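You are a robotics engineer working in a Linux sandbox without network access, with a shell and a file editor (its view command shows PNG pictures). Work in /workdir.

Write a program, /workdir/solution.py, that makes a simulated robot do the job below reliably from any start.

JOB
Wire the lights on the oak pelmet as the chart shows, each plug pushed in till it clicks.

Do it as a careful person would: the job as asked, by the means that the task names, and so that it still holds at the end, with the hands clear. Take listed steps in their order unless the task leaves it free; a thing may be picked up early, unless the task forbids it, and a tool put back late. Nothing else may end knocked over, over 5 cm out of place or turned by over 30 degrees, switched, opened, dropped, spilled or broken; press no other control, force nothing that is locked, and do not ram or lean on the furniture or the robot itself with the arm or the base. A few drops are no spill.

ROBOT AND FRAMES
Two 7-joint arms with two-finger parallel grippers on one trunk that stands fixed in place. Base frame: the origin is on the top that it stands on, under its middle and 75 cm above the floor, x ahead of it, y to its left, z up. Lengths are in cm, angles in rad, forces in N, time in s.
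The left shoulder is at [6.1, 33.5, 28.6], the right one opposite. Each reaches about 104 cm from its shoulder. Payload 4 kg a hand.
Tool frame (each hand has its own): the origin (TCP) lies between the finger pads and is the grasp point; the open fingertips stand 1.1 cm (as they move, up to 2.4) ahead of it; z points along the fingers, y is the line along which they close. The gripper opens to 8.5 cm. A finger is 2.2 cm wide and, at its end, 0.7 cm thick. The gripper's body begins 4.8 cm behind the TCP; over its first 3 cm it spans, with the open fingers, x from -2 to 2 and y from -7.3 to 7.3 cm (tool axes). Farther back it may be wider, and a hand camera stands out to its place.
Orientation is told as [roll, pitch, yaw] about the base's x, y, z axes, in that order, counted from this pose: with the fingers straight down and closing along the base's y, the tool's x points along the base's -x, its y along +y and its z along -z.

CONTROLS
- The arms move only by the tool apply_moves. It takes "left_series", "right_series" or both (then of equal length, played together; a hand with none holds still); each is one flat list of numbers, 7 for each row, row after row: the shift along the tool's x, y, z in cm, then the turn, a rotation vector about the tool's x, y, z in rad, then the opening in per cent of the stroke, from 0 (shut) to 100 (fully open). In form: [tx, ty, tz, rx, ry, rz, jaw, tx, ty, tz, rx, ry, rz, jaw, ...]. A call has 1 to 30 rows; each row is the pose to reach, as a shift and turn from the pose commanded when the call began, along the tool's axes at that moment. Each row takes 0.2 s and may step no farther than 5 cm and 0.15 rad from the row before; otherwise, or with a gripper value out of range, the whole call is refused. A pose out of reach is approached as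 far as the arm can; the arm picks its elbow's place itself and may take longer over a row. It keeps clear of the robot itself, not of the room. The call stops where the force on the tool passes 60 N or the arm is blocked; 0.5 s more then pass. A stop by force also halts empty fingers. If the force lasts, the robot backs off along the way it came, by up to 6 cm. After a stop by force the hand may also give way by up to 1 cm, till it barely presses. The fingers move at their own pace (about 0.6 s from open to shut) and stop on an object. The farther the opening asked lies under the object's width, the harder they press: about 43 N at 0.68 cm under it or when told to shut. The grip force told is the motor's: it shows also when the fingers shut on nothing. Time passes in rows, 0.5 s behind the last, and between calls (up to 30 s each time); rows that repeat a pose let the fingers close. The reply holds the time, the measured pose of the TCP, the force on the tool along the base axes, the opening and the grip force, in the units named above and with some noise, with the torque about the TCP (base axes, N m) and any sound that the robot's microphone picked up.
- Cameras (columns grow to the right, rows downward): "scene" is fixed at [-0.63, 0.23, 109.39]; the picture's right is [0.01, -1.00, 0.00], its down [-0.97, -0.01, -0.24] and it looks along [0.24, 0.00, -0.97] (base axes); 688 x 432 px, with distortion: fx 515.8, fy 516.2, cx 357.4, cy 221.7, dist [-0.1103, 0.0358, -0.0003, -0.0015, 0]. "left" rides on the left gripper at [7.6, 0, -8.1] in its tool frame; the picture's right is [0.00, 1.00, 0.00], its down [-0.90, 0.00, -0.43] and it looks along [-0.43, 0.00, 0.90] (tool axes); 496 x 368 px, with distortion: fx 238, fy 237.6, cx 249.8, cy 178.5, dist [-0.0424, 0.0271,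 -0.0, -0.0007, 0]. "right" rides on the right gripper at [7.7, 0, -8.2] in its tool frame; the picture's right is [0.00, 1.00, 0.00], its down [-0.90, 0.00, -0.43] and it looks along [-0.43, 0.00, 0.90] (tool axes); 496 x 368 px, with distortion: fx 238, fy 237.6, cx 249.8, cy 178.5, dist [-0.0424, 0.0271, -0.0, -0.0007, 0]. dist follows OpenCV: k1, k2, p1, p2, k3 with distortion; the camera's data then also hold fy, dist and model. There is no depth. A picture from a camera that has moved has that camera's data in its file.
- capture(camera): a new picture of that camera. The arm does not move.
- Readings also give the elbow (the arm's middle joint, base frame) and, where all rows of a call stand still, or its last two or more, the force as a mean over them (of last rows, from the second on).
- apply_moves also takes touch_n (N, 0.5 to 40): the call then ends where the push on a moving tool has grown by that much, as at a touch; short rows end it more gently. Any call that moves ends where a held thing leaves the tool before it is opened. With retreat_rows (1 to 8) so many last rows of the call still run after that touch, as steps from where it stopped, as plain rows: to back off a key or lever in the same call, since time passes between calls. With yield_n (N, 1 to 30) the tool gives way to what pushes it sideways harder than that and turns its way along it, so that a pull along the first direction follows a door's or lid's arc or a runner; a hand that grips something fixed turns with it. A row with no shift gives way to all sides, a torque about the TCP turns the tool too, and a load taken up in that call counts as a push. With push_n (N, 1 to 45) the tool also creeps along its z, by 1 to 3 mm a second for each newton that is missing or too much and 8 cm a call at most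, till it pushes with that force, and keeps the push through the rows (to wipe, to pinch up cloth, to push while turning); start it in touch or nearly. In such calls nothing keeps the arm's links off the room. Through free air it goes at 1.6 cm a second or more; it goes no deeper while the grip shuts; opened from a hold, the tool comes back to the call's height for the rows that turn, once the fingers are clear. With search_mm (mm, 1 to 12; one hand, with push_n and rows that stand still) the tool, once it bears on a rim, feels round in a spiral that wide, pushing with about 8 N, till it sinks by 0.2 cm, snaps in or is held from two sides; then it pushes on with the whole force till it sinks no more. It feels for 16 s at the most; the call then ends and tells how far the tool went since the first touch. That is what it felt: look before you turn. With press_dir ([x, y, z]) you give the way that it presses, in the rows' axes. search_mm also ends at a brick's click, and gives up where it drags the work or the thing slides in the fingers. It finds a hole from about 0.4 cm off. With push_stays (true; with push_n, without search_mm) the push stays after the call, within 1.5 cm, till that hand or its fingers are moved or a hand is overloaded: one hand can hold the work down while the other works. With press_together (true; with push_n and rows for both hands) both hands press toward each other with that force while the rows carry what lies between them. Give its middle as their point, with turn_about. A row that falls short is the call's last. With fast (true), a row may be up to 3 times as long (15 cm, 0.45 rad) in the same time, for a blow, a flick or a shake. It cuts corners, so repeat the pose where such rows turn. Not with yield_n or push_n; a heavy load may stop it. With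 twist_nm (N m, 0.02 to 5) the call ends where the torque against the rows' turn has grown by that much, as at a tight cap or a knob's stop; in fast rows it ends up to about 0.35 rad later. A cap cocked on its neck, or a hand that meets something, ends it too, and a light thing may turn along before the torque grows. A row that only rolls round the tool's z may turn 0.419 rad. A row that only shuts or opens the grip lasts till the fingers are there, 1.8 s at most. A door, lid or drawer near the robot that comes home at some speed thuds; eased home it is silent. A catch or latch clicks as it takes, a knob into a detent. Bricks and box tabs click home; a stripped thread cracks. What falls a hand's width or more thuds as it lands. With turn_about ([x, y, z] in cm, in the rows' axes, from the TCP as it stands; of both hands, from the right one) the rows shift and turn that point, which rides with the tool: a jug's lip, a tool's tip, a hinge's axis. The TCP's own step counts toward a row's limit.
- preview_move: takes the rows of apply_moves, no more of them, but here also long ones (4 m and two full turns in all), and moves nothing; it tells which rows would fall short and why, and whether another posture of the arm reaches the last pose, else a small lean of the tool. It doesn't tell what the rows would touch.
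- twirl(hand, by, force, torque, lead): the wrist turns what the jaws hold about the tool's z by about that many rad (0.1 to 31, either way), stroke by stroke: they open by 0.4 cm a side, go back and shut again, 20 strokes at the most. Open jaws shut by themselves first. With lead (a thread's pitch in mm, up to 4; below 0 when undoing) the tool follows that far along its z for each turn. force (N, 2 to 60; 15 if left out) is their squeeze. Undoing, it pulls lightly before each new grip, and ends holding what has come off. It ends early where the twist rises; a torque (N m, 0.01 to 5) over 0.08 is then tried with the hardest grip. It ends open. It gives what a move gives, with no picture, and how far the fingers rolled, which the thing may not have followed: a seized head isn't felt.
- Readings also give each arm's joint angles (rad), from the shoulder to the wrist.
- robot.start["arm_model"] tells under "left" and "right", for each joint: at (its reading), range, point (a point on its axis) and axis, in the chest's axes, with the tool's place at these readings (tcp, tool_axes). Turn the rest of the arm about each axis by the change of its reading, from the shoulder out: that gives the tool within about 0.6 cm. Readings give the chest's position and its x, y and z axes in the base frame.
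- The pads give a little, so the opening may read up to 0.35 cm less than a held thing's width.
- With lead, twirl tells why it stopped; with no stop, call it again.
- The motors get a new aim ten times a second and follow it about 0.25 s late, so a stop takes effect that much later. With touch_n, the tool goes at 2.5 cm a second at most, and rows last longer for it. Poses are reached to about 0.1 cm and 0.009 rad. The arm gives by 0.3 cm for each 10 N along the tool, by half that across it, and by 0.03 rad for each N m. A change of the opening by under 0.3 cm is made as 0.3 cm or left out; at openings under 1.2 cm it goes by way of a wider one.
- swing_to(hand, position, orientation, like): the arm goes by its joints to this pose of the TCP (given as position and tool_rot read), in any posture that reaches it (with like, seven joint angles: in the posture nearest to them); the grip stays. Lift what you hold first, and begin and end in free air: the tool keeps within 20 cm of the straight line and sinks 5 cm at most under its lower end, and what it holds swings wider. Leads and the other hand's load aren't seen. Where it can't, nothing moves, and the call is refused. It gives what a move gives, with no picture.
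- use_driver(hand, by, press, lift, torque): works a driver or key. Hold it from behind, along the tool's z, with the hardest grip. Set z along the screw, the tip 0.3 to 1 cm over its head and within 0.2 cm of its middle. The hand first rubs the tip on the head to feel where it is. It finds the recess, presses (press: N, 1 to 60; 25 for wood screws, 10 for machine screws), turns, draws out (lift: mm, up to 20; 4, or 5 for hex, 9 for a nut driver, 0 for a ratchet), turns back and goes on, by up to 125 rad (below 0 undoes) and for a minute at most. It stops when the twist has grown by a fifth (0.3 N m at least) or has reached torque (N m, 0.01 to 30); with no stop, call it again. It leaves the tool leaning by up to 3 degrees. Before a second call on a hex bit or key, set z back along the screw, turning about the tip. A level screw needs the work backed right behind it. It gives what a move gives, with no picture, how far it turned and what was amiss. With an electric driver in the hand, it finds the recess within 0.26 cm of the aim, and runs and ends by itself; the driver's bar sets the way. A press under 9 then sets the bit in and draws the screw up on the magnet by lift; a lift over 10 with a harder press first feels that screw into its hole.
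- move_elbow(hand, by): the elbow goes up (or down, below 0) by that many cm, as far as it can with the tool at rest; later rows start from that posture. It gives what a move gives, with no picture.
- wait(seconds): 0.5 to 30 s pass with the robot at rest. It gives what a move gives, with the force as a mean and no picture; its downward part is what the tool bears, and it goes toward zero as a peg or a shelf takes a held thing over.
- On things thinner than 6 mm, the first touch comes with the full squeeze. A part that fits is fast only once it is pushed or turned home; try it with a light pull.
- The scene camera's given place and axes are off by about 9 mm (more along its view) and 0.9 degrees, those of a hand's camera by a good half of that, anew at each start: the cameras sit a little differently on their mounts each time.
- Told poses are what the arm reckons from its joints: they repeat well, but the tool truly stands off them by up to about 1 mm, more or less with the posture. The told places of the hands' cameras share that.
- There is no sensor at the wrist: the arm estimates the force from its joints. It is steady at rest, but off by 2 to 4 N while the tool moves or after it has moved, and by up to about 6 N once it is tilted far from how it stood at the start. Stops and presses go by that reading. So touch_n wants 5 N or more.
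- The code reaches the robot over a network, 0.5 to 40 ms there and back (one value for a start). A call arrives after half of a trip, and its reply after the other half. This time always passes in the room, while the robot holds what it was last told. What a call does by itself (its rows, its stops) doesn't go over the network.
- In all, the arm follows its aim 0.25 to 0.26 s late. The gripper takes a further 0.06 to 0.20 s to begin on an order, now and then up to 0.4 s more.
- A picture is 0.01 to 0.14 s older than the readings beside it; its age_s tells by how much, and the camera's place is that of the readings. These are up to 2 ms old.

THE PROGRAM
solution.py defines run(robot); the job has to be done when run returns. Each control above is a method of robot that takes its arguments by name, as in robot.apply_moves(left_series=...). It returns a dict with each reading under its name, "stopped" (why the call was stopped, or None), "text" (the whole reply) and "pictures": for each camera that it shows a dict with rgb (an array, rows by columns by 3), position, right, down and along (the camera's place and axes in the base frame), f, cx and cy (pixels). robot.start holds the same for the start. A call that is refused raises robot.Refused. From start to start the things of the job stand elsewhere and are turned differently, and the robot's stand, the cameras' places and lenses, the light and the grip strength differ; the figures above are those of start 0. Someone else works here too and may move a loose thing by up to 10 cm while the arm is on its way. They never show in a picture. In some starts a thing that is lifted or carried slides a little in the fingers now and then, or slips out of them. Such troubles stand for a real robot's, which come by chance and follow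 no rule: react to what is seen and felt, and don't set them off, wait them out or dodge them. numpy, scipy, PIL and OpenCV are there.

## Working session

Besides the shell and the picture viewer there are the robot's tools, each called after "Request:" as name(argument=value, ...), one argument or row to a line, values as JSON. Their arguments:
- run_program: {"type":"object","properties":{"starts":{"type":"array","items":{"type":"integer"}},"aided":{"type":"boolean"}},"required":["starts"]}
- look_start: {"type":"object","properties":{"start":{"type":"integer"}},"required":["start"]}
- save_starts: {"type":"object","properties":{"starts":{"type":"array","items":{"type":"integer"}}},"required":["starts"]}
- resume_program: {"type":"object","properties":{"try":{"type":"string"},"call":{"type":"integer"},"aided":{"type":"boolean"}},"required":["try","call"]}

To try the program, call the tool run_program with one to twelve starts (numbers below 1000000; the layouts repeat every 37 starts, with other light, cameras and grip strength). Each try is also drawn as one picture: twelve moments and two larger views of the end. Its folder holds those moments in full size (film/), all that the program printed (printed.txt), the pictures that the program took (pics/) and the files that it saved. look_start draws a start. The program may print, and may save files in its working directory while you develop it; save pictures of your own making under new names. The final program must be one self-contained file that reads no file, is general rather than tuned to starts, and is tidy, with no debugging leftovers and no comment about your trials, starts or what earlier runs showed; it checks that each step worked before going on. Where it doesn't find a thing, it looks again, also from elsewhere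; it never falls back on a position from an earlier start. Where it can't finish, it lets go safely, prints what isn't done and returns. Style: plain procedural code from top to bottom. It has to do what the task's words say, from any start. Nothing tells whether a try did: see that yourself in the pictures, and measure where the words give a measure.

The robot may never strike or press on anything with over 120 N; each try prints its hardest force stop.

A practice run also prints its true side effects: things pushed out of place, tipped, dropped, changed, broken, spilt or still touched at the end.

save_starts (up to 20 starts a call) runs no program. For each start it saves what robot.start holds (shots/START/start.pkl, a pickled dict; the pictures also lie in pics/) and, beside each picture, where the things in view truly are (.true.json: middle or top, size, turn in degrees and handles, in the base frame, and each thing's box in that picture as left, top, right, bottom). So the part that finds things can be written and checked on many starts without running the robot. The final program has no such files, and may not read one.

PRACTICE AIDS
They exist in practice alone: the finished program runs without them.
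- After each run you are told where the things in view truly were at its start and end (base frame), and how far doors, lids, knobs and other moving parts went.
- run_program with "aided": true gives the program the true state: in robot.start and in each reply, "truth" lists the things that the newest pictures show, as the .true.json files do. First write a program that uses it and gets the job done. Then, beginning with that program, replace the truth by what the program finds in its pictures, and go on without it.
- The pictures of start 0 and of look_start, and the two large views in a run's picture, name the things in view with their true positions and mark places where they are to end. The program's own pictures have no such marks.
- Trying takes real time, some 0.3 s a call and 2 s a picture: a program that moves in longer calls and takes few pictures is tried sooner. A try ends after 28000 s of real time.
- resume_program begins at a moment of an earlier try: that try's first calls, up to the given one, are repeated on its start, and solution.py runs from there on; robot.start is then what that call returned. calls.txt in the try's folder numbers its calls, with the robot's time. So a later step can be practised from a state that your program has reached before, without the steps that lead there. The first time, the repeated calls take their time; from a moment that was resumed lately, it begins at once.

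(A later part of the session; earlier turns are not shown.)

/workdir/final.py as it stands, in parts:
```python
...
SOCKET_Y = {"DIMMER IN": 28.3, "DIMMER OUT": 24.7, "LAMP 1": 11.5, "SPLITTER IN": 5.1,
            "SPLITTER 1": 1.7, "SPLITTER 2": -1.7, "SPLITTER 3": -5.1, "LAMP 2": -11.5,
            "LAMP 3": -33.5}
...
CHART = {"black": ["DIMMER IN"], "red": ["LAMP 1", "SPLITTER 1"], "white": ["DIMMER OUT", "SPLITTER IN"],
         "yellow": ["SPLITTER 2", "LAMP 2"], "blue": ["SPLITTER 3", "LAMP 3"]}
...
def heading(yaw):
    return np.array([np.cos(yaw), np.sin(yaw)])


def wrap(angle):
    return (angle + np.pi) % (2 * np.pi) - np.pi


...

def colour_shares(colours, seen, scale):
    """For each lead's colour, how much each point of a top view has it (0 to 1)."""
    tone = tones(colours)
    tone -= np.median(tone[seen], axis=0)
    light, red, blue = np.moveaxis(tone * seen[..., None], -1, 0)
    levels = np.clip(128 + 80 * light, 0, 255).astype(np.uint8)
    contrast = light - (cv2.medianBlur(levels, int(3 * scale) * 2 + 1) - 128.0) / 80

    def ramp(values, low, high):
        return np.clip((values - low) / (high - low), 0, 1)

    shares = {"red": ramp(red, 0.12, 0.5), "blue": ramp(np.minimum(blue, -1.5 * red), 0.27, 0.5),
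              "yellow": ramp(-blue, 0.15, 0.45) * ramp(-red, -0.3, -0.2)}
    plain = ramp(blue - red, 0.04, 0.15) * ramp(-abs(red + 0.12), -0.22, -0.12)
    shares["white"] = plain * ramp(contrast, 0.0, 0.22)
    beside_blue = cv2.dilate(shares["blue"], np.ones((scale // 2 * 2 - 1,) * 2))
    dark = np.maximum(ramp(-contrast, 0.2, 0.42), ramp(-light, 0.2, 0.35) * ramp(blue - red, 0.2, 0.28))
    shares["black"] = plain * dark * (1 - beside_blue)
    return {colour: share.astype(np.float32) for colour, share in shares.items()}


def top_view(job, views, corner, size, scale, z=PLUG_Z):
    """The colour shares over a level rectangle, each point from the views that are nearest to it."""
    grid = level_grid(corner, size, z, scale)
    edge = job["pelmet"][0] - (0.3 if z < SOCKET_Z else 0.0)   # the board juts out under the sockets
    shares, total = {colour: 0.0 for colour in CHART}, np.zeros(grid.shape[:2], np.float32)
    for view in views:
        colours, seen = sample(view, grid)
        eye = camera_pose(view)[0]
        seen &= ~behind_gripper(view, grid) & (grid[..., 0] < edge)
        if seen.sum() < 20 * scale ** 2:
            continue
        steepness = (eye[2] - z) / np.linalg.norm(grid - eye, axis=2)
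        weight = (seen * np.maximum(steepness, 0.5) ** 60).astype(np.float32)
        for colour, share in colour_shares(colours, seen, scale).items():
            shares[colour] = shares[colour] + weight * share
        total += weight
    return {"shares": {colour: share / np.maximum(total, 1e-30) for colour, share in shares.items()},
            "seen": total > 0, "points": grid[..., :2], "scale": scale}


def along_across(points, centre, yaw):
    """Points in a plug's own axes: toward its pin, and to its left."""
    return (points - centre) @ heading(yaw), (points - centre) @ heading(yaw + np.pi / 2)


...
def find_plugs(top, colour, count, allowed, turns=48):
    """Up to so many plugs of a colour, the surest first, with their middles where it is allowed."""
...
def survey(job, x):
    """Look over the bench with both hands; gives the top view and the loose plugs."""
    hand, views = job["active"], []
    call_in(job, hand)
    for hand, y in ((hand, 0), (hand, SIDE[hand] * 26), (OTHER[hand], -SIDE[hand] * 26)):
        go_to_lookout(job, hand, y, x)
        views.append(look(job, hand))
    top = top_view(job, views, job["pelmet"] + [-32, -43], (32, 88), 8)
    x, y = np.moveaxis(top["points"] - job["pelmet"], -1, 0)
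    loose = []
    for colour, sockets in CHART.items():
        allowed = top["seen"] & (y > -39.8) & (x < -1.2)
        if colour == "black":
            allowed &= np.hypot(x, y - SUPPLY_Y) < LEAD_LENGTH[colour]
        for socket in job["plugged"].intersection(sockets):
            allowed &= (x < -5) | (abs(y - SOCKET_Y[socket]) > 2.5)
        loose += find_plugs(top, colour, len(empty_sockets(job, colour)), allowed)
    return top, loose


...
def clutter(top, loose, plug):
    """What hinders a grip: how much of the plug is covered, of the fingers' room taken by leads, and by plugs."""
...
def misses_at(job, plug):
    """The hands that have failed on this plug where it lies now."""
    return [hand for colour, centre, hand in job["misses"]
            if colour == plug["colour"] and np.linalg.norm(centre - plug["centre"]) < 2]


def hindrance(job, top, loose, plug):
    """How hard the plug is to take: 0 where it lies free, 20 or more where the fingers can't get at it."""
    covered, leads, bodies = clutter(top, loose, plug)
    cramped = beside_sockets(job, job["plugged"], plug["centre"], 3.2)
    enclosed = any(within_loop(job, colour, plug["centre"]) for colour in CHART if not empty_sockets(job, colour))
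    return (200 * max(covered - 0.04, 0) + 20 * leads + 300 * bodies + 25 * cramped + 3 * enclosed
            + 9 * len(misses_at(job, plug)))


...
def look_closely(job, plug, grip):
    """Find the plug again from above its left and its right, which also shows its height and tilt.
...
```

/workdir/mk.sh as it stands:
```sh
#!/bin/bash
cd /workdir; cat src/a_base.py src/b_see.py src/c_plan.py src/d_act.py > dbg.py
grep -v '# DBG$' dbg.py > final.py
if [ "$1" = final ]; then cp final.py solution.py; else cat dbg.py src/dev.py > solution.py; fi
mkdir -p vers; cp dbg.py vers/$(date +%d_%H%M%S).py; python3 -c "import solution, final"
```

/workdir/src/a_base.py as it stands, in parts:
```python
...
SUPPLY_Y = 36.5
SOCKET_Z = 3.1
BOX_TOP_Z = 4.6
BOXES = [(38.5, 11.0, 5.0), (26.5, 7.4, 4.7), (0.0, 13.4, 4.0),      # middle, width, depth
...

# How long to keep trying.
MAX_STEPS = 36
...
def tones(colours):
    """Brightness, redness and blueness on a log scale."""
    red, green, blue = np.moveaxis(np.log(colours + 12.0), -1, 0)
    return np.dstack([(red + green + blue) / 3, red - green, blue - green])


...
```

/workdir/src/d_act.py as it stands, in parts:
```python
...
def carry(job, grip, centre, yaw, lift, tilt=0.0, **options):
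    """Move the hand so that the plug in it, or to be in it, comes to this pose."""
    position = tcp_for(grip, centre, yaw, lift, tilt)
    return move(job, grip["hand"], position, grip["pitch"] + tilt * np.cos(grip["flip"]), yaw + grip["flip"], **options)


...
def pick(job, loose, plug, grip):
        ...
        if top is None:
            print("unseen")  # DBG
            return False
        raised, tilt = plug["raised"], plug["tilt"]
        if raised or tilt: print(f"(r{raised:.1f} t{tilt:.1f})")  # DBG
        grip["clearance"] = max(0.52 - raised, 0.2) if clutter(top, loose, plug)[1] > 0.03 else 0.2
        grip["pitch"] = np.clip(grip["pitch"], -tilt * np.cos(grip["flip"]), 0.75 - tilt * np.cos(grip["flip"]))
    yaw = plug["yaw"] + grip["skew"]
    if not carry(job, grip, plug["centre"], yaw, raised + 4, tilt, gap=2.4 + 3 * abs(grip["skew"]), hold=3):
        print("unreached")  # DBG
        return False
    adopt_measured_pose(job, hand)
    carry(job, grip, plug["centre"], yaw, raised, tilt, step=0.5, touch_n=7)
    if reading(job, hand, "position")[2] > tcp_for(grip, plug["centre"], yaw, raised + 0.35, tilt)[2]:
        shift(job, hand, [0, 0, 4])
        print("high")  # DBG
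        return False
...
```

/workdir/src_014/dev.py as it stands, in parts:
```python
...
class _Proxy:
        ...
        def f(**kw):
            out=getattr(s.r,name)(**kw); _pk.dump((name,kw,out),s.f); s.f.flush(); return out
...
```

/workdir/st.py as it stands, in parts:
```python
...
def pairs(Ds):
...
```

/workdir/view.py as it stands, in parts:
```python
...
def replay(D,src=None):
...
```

```bash
cd /workdir; cat st.py; echo ------; cat t8.py; ls /tmp/rep_* | wc -l
```

```text
# side-view pairs with truth, for the stereo estimate
from view import *
def pairs(Ds):
    out=[]
    for D in Ds:
        o=replay(D); V=o['views']; R=records(D)
        for k in sorted(V):
            if k+2 in V and V[k]['hand']==V[k+2]['hand'] and 8<V[k]['tcp'][2]<10.5 and 8<V[k+2]['tcp'][2]<10.5 and k>50 and abs(np.linalg.norm(V[k]['tcp']-V[k+2]['tcp'])-9)<3:
                a,b=V[k],V[k+2]; mid=(a['position']+b['position'])/2
                T=[t for t in b['truth'] if t['name'].endswith('plug')]
                if not T: continue
                t=min(T,key=lambda t:np.linalg.norm(np.array(t['centre'][:2])-mid[:2]))
                if np.linalg.norm(np.array(t['centre'][:2])-mid[:2])<2.5: out.append((D,k,a,b,t,o['pelmet']))
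    return out
if __name__=='__main__':
    P=pairs(sys.argv[1:]); print(len(P)); print(P[0][4])
    print([(p[0][9:],p[1],p[4]['name'][:3],p[4]['centre'][2],p[4]['tilt']) for p in P if p[4]['centre'][2]>0.75 or p[4]['tilt']<87])
------
from view import *
m=mod('final.py'); S={}
for D in sys.argv[1:]:
    o=replay(D); P=o['pelmet']; job={'pelmet':P}
    for i,v in o['views'].items():
        for s,y in m.SOCKET_Y.items():
            if i>45 and abs(v['tcp'][1]-P[1]-y)<0.6 and 11.5<v['tcp'][2]<15.5 and abs(v['tcp'][0]-P[0]+2)<0.3 and abs(v['tool'][0,2]+.479)<.02:
                c=next(c for c in m.CHART if s in m.CHART[c]); place=P+[0,y]
                tr=[t['centre'] for t in v['truth'] if t['name']==c+' plug' and abs(t['centre'][1]-place[1])<1 and t['centre'][2]>2.8]
                top=m.top_view(job,[v],place-[12,7],(12,14),14,m.SOCKET_Z+m.PLUG_Z)
                near=np.all(abs(top['points']-place+[1.9,0])<[1.2,.5],axis=-1); f=m.find_plugs(top,c,1,near)
                if tr: S.setdefault(s,[]).append((f[0]['score'],place[0]+m.SEATED_X-f[0]['centre'][0]) if f else (0,9))
                else: print(D,i,s,'no truth',f and f[0]['score'])
for s,a in S.items(): a=np.array(a); print(s,len(a),'score',np.percentile(a[:,0],[0,10,50]).round(2),'short',np.percentile(a[:,1],[0,10,50,90,100]).round(2))
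33
```

```bash
cd /workdir; cat > expo3.py <<'E'
# re-expose logged aided pictures and score the plug finder on them
from st import *
import copy
src=sys.argv[1]; m=mod(src); rng=np.random.default_rng(0)
Ds=[d for d in sorted(os.listdir('runs')) if d[:3] in ('014','013')][::2]
def expose(v,mean):
    v=dict(v)
    if mean:
        im=v['rgb'].astype(np.float32); g=mean/im.mean()
        for _ in range(3): g*=mean/np.clip(im*g,0,255).mean()
        v['rgb']=np.clip(im*g+rng.normal(0,3*(g<1)+0.01,im.shape),0,255).astype(np.uint8)
    return v
PR=pairs(Ds)
for mean in [int(a) for a in sys.argv[2:]]:
    res={}
    for D,k,a,b,t,P in PR:
        if t['centre'][2]>0.75 or t['tilt']<87: continue
        c=t['name'].split()[0]; it=iter([expose(a,mean),expose(b,mean)])
        m.look=lambda *x:next(it); m.carry=lambda *x,**k:True
        yaw=np.radians(t['yaw']+90); 
        d=m.heading(yaw)@a['tool'][:2,0]
        if abs(d)<0.6: continue
        top=m.top_view({'pelmet':P},[a],np.array(t['centre'][:2])-8,(16,16),14); f=m.find_plugs(top,c,1,np.linalg.norm(top['points']-t['centre'][:2],axis=-1)<1.5)
        if f and abs(m.wrap(f[0]['yaw']-yaw))>2: yaw+=np.pi
        plug={'colour':c,'centre':np.array(t['centre'][:2]),'yaw':yaw}
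        fl=0.0 if m.heading(yaw)@a['tool'][:2,0]<0 else np.pi
        if fl: it=iter([expose(b,mean),expose(a,mean)]) if (a['tcp']-b['tcp'])[:2]@m.heading(yaw+np.pi/2)<0 else it
        sc=[]; fp=m.find_plugs
        def f2(*x): r=fp(*x); sc.extend(p['score'] for p in r); return r
        m.find_plugs=f2
        top=m.look_closely({'pelmet':P,a['hand']:{'pose':np.zeros(6)}},plug,{'hand':a['hand'],'skew':0,'pitch':0,'flip':fl}); m.find_plugs=fp
        if top is None: res.setdefault(c,[]).append([np.nan]*6); continue
        u,v=m.along_across(plug['centre'],np.array(t['centre'][:2]),yaw)
        res.setdefault(c,[]).append([min(sc),u,v,plug['raised'],plug['tilt'],m.clutter(top,[],plug)[1]])
    print('== mean',mean)
    for c,r in sorted(res.items()):
        r=np.array(r); ok=~np.isnan(r[:,0]); q=r[ok]
        if len(q): print(f'close {c:6} {ok.sum()}/{len(r)} score {np.percentile(q[:,0],[0,50]).round(2)} u {q[:,1].mean():.2f}±{q[:,1].std():.2f} v max {abs(q[:,2]).max():.2f} raised {(q[:,3]>0).sum()} tilt {(q[:,4]!=0).sum()} leads {np.percentile(q[:,5],[50,80]).round(3)}')
        else: print('close',c,'none')
    S={};F={}
    for D in Ds:
        o=replay(D); P=o['pelmet']; job={'pelmet':P}
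        for i,v in o['views'].items():
            for s,y in m.SOCKET_Y.items():
                if i>45 and abs(v['tcp'][1]-P[1]-y)<0.6 and 11.5<v['tcp'][2]<12.5 and abs(v['tcp'][0]-P[0]+2)<0.3 and abs(v['tool'][0,2]+.479)<.02:
                    c=next(c for c in m.CHART if s in m.CHART[c]); place=P+[0,y]
                    top=m.top_view(job,[expose(v,mean)],place-[12,7],(12,14),14,m.SOCKET_Z+m.PLUG_Z)
                    near=np.all(abs(top['points']-place+[1.9,0])<[1.2,.5],axis=-1); f=m.find_plugs(top,c,1,near)
                    S.setdefault(c,[]).append((f[0]['score'],place[0]+m.SEATED_X-f[0]['centre'][0]) if f and abs(f[0]['yaw'])<.3 else (0,np.nan))
        for k in (0,3):
            views,pl=o['states'][k]; it=iter([expose(v,mean) for v in views]); m.look=lambda *x:next(it); m.call_in=m.go_to_lookout=lambda *a,**k:None
            top,loose=m.survey({'pelmet':P,'plugged':set(pl),'active':'left'},-2)
            T={(t['name'],round(t['centre'][0]),round(t['centre'][1])):t for v in views for t in v['truth'] if t['name'].endswith('plug') and t['centre'][2]<2}
            for t in T.values():
                c=t['name'].split()[0]; f=[p for p in loose if p['colour']==c and np.linalg.norm(p['centre']-t['centre'][:2])<1 and abs(np.sin(p['yaw']-np.radians(t['yaw']+90)))<.3]
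                F.setdefault(c,[]).append((f[0]['score'],m.hindrance({'pelmet':P,'plugged':set(pl),'misses':[]},top,loose,f[0])) if f else (0,np.nan))
    for c in sorted(S):
        a=np.array(S[c]); f=np.array(F[c])
        print(f'{c:6} seated {np.sum(a[:,0]>0)}/{len(a)} score {np.percentile(a[:,0],[0,50]).round(2)} short {np.nanpercentile(a[:,1],[0,50,100]).round(2)} | survey {np.sum(f[:,0]>0)}/{len(f)} score {np.percentile(f[:,0],[0,10,50]).round(2)} hind {np.nanpercentile(f[:,1],[50,80]).round(1)}')
E
(timeout 570 python3 expo3.py final.py 0 75 > /tmp/e1.txt 2>&1 &  timeout 570 python3 expo3.py final.py 172 190 > /tmp/e2.txt 2>&1; wait); cat /tmp/e1.txt /tmp/e2.txt
```

```text
== mean 0
close black  10/10 score [0.93 0.95] u 0.06±0.09 v max 0.21 raised 1 tilt 0 leads [0. 0.]
close blue   19/19 score [0.94 0.96] u 0.04±0.08 v max 0.25 raised 0 tilt 0 leads [0. 0.]
close red    16/16 score [0.92 0.93] u 0.06±0.08 v max 0.16 raised 0 tilt 0 leads [0. 0.]
close white  22/22 score [0.85 0.93] u 0.03±0.11 v max 0.24 raised 0 tilt 0 leads [0.003 0.006]
close yellow 17/17 score [0.87 0.93] u 0.09±0.05 v max 0.27 raised 0 tilt 0 leads [0. 0.]
black  seated 19/19 score [0.91 0.94] short [0.08 0.08 0.22] | survey 9/9 score [0.84 0.85 0.9 ] hind [0. 0.]
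blue   seated 37/37 score [0.88 0.91] short [0.08 0.15 0.29] | survey 36/36 score [0.85 0.86 0.89] hind [0.  0.3]
red    seated 38/38 score [0.96 0.97] short [0.08 0.15 0.22] | survey 22/22 score [0.87 0.87 0.91] hind [0. 0.]
white  seated 38/38 score [0.93 0.97] short [0.08 0.15 0.29] | survey 36/36 score [0.79 0.8  0.9 ] hind [0.2 1. ]
yellow seated 38/38 score [0.92 0.98] short [0.08 0.15 0.29] | survey 36/36 score [0.88 0.9  0.94] hind [0. 0.]
== mean 75
close black  10/10 score [0.81 0.85] u 0.06±0.09 v max 0.21 raised 0 tilt 0 leads [0.001 0.002]
close blue   19/19 score [0.91 0.95] u 0.03±0.10 v max 0.25 raised 0 tilt 0 leads [0.001 0.002]
close red    16/16 score [0.92 0.93] u 0.06±0.08 v max 0.16 raised 0 tilt 0 leads [0.001 0.003]
close white  22/22 score [0.85 0.92] u 0.03±0.11 v max 0.24 raised 0 tilt 0 leads [0.006 0.009]
close yellow 17/17 score [0.88 0.94] u 0.09±0.05 v max 0.27 raised 0 tilt 0 leads [0.002 0.003]
black  seated 19/19 score [0.72 0.81] short [0.08 0.08 0.22] | survey 9/9 score [0.8  0.8  0.85] hind [0. 0.]
blue   seated 37/37 score [0.85 0.88] short [0.08 0.15 0.29] | survey 36/36 score [0.81 0.83 0.86] hind [0.  0.3]
red    seated 38/38 score [0.94 0.96] short [0.08 0.15 0.29] | survey 22/22 score [0.87 0.87 0.91] hind [0. 0.]
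white  seated 38/38 score [0.92 0.96] short [0.08 0.15 0.29] | survey 36/36 score [0.78 0.79 0.9 ] hind [0.3 1. ]
yellow seated 38/38 score [0.91 0.97] short [0.08 0.15 0.29] | survey 36/36 score [0.88 0.91 0.94] hind [0.  0.1]
== mean 172
close black  10/10 score [0.93 0.95] u 0.06±0.09 v max 0.21 raised 1 tilt 0 leads [0.    0.001]
close blue   18/19 score [0.56 0.95] u 0.04±0.08 v max 0.25 raised 0 tilt 0 leads [0.    0.004]
close red    16/16 score [0.86 0.92] u 0.07±0.07 v max 0.16 raised 0 tilt 0 leads [0.    0.003]
close white  18/22 score [0.5  0.68] u 0.03±0.12 v max 0.23 raised 0 tilt 0 leads [0.003 0.006]
close yellow 17/17 score [0.84 0.92] u 0.10±0.06 v max 0.27 raised 0 tilt 0 leads [0.014 0.02 ]
black  seated 19/19 score [0.91 0.94] short [0.08 0.08 0.22] | survey 9/9 score [0.83 0.84 0.9 ] hind [0. 0.]
blue   seated 37/37 score [0.85 0.91] short [0.08 0.15 0.29] | survey 36/36 score [0.72 0.82 0.87] hind [0.  0.6]
red    seated 38/38 score [0.96 0.97] short [0.08 0.15 0.22] | survey 22/22 score [0.86 0.86 0.91] hind [0. 0.]
white  seated 38/38 score [0.93 0.97] short [0.08 0.15 0.29] | survey 29/36 score [0.  0.  0.7] hind [0.2 1.1]
yellow seated 38/38 score [0.91 0.97] short [0.08 0.15 0.29] | survey 36/36 score [0.86 0.88 0.93] hind [0.1 0.3]
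== mean 190
close black  10/10 score [0.79 0.93] u 0.06±0.09 v max 0.21 raised 1 tilt 0 leads [0.002 0.009]
close blue   12/19 score [0.51 0.92] u 0.03±0.09 v max 0.25 raised 0 tilt 0 leads [0.    0.007]
close red    16/16 score [0.67 0.89] u 0.08±0.08 v max 0.19 raised 0 tilt 0 leads [0.004 0.007]
close white none
close yellow 17/17 score [0.74 0.87] u 0.11±0.06 v max 0.27 raised 0 tilt 0 leads [0.015 0.023]
black  seated 19/19 score [0.89 0.93] short [0.08 0.08 0.22] | survey 9/9 score [0.59 0.69 0.8 ] hind [0. 0.]
blue   seated 37/37 score [0.78 0.87] short [0.08 0.15 0.29] | survey 17/36 score [0. 0. 0.] hind [0.  0.2]
red    seated 38/38 score [0.95 0.97] short [0.08 0.15 0.22] | survey 22/22 score [0.8  0.85 0.88] hind [0.  0.1]
white  seated 38/38 score [0.92 0.96] short [0.08 0.15 0.29] | survey 3/36 score [0. 0. 0.] hind [0.  0.1]
yellow seated 38/38 score [0.91 0.97] short [0.08 0.15 0.29] | survey 36/36 score [0.74 0.77 0.88] hind [0.3 0.5]
```

```bash
cd /workdir; python3 - <<'E'
def sub(f,a,b):
    s=open(f).read(); assert s.count(a)==1,(f,a,s.count(a)); open(f,'w').write(s.replace(a,b))
A,B,C,D='src/a_base.py','src/b_see.py','src/c_plan.py','src/d_act.py'
s=open(B).read(); i=s.index('def colour_shares'); j=s.index('def top_view')
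s=s[:i]+'''def ramp(values, low, high):
    return np.clip((values - low) / (high - low), 0, 1)


def colour_shares(colours, seen, scale):
    """For each lead's colour, how much each point of a top view has it (0 to 1)."""
    wood = np.median(colours[seen], axis=0)
    colours = np.where(seen[..., None], colours, wood)
    around = cv2.medianBlur(colours.astype(np.uint8), int(3 * scale) * 2 + 1).astype(float)
    wood = np.where(wood > BURNT_OUT, np.maximum(wood, wood[2] * np.array(WOOD_HUE)), wood)
    light, red, blue = np.moveaxis(tones(colours) - tones(wood), -1, 0)
    contrast = (tones(colours) - tones(around))[..., 0]
    glare = (colours - around)[..., 2] / np.maximum(255 - around[..., 2], 12)   # blue burns out last
    shares = {"red": ramp(red, 0.12, 0.5), "yellow": ramp(-blue, 0.15, 0.45) * ramp(-red, -0.3, -0.2),
              "blue": ramp(np.minimum(blue + (colours[..., 2] > BURNT_OUT), -1.5 * red), 0.27, 0.5)}
    plain = ramp(blue - red, 0.04, 0.15) * ramp(-abs(red + 0.12), -0.22, -0.12)
    shares["white"] = plain * np.maximum(ramp(contrast, 0.0, 0.22), ramp(glare, 0.3, 0.8))
    beside_blue = cv2.dilate(shares["blue"], np.ones((scale // 2 * 2 - 1,) * 2))
    dark = np.maximum(ramp(-contrast, 0.2, 0.42), ramp(-light, 0.2, 0.35) * ramp(blue - red, 0.2, 0.28))
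    shares["black"] = plain * dark * (1 - beside_blue)
    return {colour: (share * seen).astype(np.float32) for colour, share in shares.items()}


'''+s[j:]
open(B,'w').write(s)
sub(A,'''# How long to keep trying.''','''# An overexposed picture clips above this level; the bench's wood has about these ratios of red, green and blue.
BURNT_OUT = 250
WOOD_HUE = [1.33, 1.19, 1.0]

# How long to keep trying.''')
sub(A,'''SOCKET_Z = 3.1
''','''WORK_EDGE_Y = -40.0   # past the pelmet's right end, other things stand on the bench
SOCKET_Z = 3.1
''')
sub(B,'''(y > -39.8) & (x < -1.2)''','''(y > WORK_EDGE_Y) & (x < -1.2)''')
sub(C,'''    return (200 * max(covered - 0.04, 0) + 20 * leads + 300 * bodies + 25 * cramped + 3 * enclosed
            + 9 * len(misses_at(job, plug)))
''','''    knuckles = plug["centre"][1] - job["pelmet"][1] - abs(heading(plug["yaw"])) @ [4.3, 1.5]
    return (200 * max(covered - 0.04, 0) + 20 * leads + 300 * bodies + 25 * cramped + 3 * enclosed
            + 12 * max(WORK_EDGE_Y - knuckles, 0) + 9 * len(misses_at(job, plug)))
''')
sub(D,'''carry(job, grip, plug["centre"], yaw, raised + 4, tilt, gap=''','''carry(job, grip, plug["centre"], yaw, 7.0, tilt, gap=''')
E
./mk.sh; (timeout 570 python3 expo3.py final.py 0 75 > /tmp/e1.txt 2>&1 &  timeout 570 python3 expo3.py final.py 172 186 > /tmp/e2.txt 2>&1; wait); cat /tmp/e1.txt /tmp/e2.txt
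```

```text
== mean 0
close black  10/10 score [0.93 0.95] u 0.07±0.09 v max 0.21 raised 1 tilt 0 leads [0. 0.]
close blue   19/19 score [0.94 0.96] u 0.04±0.08 v max 0.25 raised 0 tilt 0 leads [0. 0.]
close red    16/16 score [0.92 0.93] u 0.06±0.08 v max 0.16 raised 0 tilt 0 leads [0. 0.]
close white  22/22 score [0.85 0.93] u 0.03±0.11 v max 0.24 raised 0 tilt 0 leads [0.003 0.005]
close yellow 17/17 score [0.88 0.93] u 0.09±0.05 v max 0.27 raised 0 tilt 0 leads [0. 0.]
black  seated 19/19 score [0.91 0.94] short [0.08 0.08 0.15] | survey 9/9 score [0.85 0.85 0.9 ] hind [0. 0.]
blue   seated 37/37 score [0.88 0.91] short [0.08 0.15 0.29] | survey 36/36 score [0.85 0.86 0.89] hind [0.  0.3]
red    seated 38/38 score [0.95 0.97] short [0.08 0.15 0.22] | survey 22/22 score [0.87 0.87 0.91] hind [0. 0.]
white  seated 38/38 score [0.93 0.97] short [0.08 0.15 0.29] | survey 36/36 score [0.79 0.8  0.9 ] hind [0.2 1.1]
yellow seated 38/38 score [0.92 0.98] short [0.08 0.15 0.29] | survey 36/36 score [0.88 0.9  0.94] hind [0. 0.]
== mean 75
close black  10/10 score [0.79 0.85] u 0.07±0.09 v max 0.21 raised 0 tilt 0 leads [0.002 0.003]
close blue   19/19 score [0.91 0.95] u 0.03±0.10 v max 0.25 raised 0 tilt 0 leads [0.001 0.002]
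close red    16/16 score [0.92 0.93] u 0.06±0.08 v max 0.16 raised 0 tilt 0 leads [0.002 0.004]
close white  22/22 score [0.85 0.92] u 0.03±0.11 v max 0.24 raised 0 tilt 0 leads [0.007 0.009]
close yellow 17/17 score [0.88 0.94] u 0.09±0.06 v max 0.27 raised 0 tilt 0 leads [0.002 0.004]
black  seated 19/19 score [0.74 0.82] short [0.08 0.08 0.15] | survey 9/9 score [0.8  0.8  0.85] hind [0. 0.]
blue   seated 37/37 score [0.85 0.88] short [0.08 0.15 0.29] | survey 36/36 score [0.81 0.83 0.86] hind [0.  0.3]
red    seated 38/38 score [0.94 0.96] short [0.08 0.15 0.29] | survey 22/22 score [0.86 0.87 0.91] hind [0.  0.1]
white  seated 38/38 score [0.92 0.97] short [0.08 0.15 0.29] | survey 36/36 score [0.78 0.79 0.9 ] hind [0.3 1.1]
yellow seated 38/38 score [0.91 0.97] short [0.08 0.15 0.29] | survey 36/36 score [0.88 0.91 0.94] hind [0.  0.1]
== mean 172
close black  10/10 score [0.93 0.95] u 0.06±0.09 v max 0.21 raised 1 tilt 0 leads [0.    0.001]
close blue   19/19 score [0.94 0.96] u 0.05±0.08 v max 0.25 raised 0 tilt 0 leads [0.    0.004]
close red    16/16 score [0.8  0.92] u 0.07±0.07 v max 0.16 raised 0 tilt 0 leads [0.001 0.006]
close white  22/22 score [0.85 0.94] u 0.03±0.11 v max 0.24 raised 0 tilt 0 leads [0.004 0.006]
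close yellow 17/17 score [0.8  0.91] u 0.09±0.06 v max 0.27 raised 0 tilt 0 leads [0.015 0.044]
black  seated 19/19 score [0.91 0.94] short [0.08 0.08 0.15] | survey 9/9 score [0.84 0.85 0.9 ] hind [0. 0.]
blue   seated 37/37 score [0.89 0.92] short [0.08 0.15 0.29] | survey 36/36 score [0.79 0.87 0.9 ] hind [0.1 0.3]
red    seated 38/38 score [0.96 0.98] short [0.08 0.15 0.22] | survey 22/22 score [0.86 0.87 0.91] hind [0. 0.]
white  seated 38/38 score [0.93 0.97] short [0.08 0.15 0.29] | survey 36/36 score [0.79 0.81 0.89] hind [0.2 1.1]
yellow seated 38/38 score [0.91 0.97] short [0.08 0.15 0.29] | survey 36/36 score [0.86 0.88 0.93] hind [0.1 0.4]
== mean 186
close black  10/10 score [0.91 0.95] u 0.07±0.09 v max 0.21 raised 1 tilt 0 leads [0.003 0.017]
close blue   19/19 score [0.94 0.96] u 0.05±0.08 v max 0.25 raised 0 tilt 0 leads [0.008 0.038]
close red    16/16 score [0.57 0.91] u 0.07±0.07 v max 0.16 raised 0 tilt 0 leads [0.007 0.032]
close white  22/22 score [0.87 0.94] u 0.03±0.11 v max 0.24 raised 0 tilt 0 leads [0.007 0.021]
close yellow 17/17 score [0.68 0.87] u 0.09±0.07 v max 0.27 raised 0 tilt 0 leads [0.07  0.177]
black  seated 19/19 score [0.91 0.94] short [0.08 0.08 0.15] | survey 9/9 score [0.79 0.81 0.88] hind [0. 0.]
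blue   seated 37/37 score [0.89 0.92] short [0.08 0.15 0.29] | survey 36/36 score [0.81 0.84 0.9 ] hind [0.4 0.8]
red    seated 38/38 score [0.96 0.97] short [0.08 0.15 0.22] | survey 22/22 score [0.84 0.86 0.91] hind [0. 0.]
white  seated 38/38 score [0.92 0.97] short [0.08 0.15 0.29] | survey 36/36 score [0.81 0.83 0.89] hind [0.4 1.2]
yellow seated 38/38 score [0.91 0.97] short [0.08 0.15 0.29] | survey 36/36 score [0.71 0.75 0.86] hind [0.5 1.6]
```

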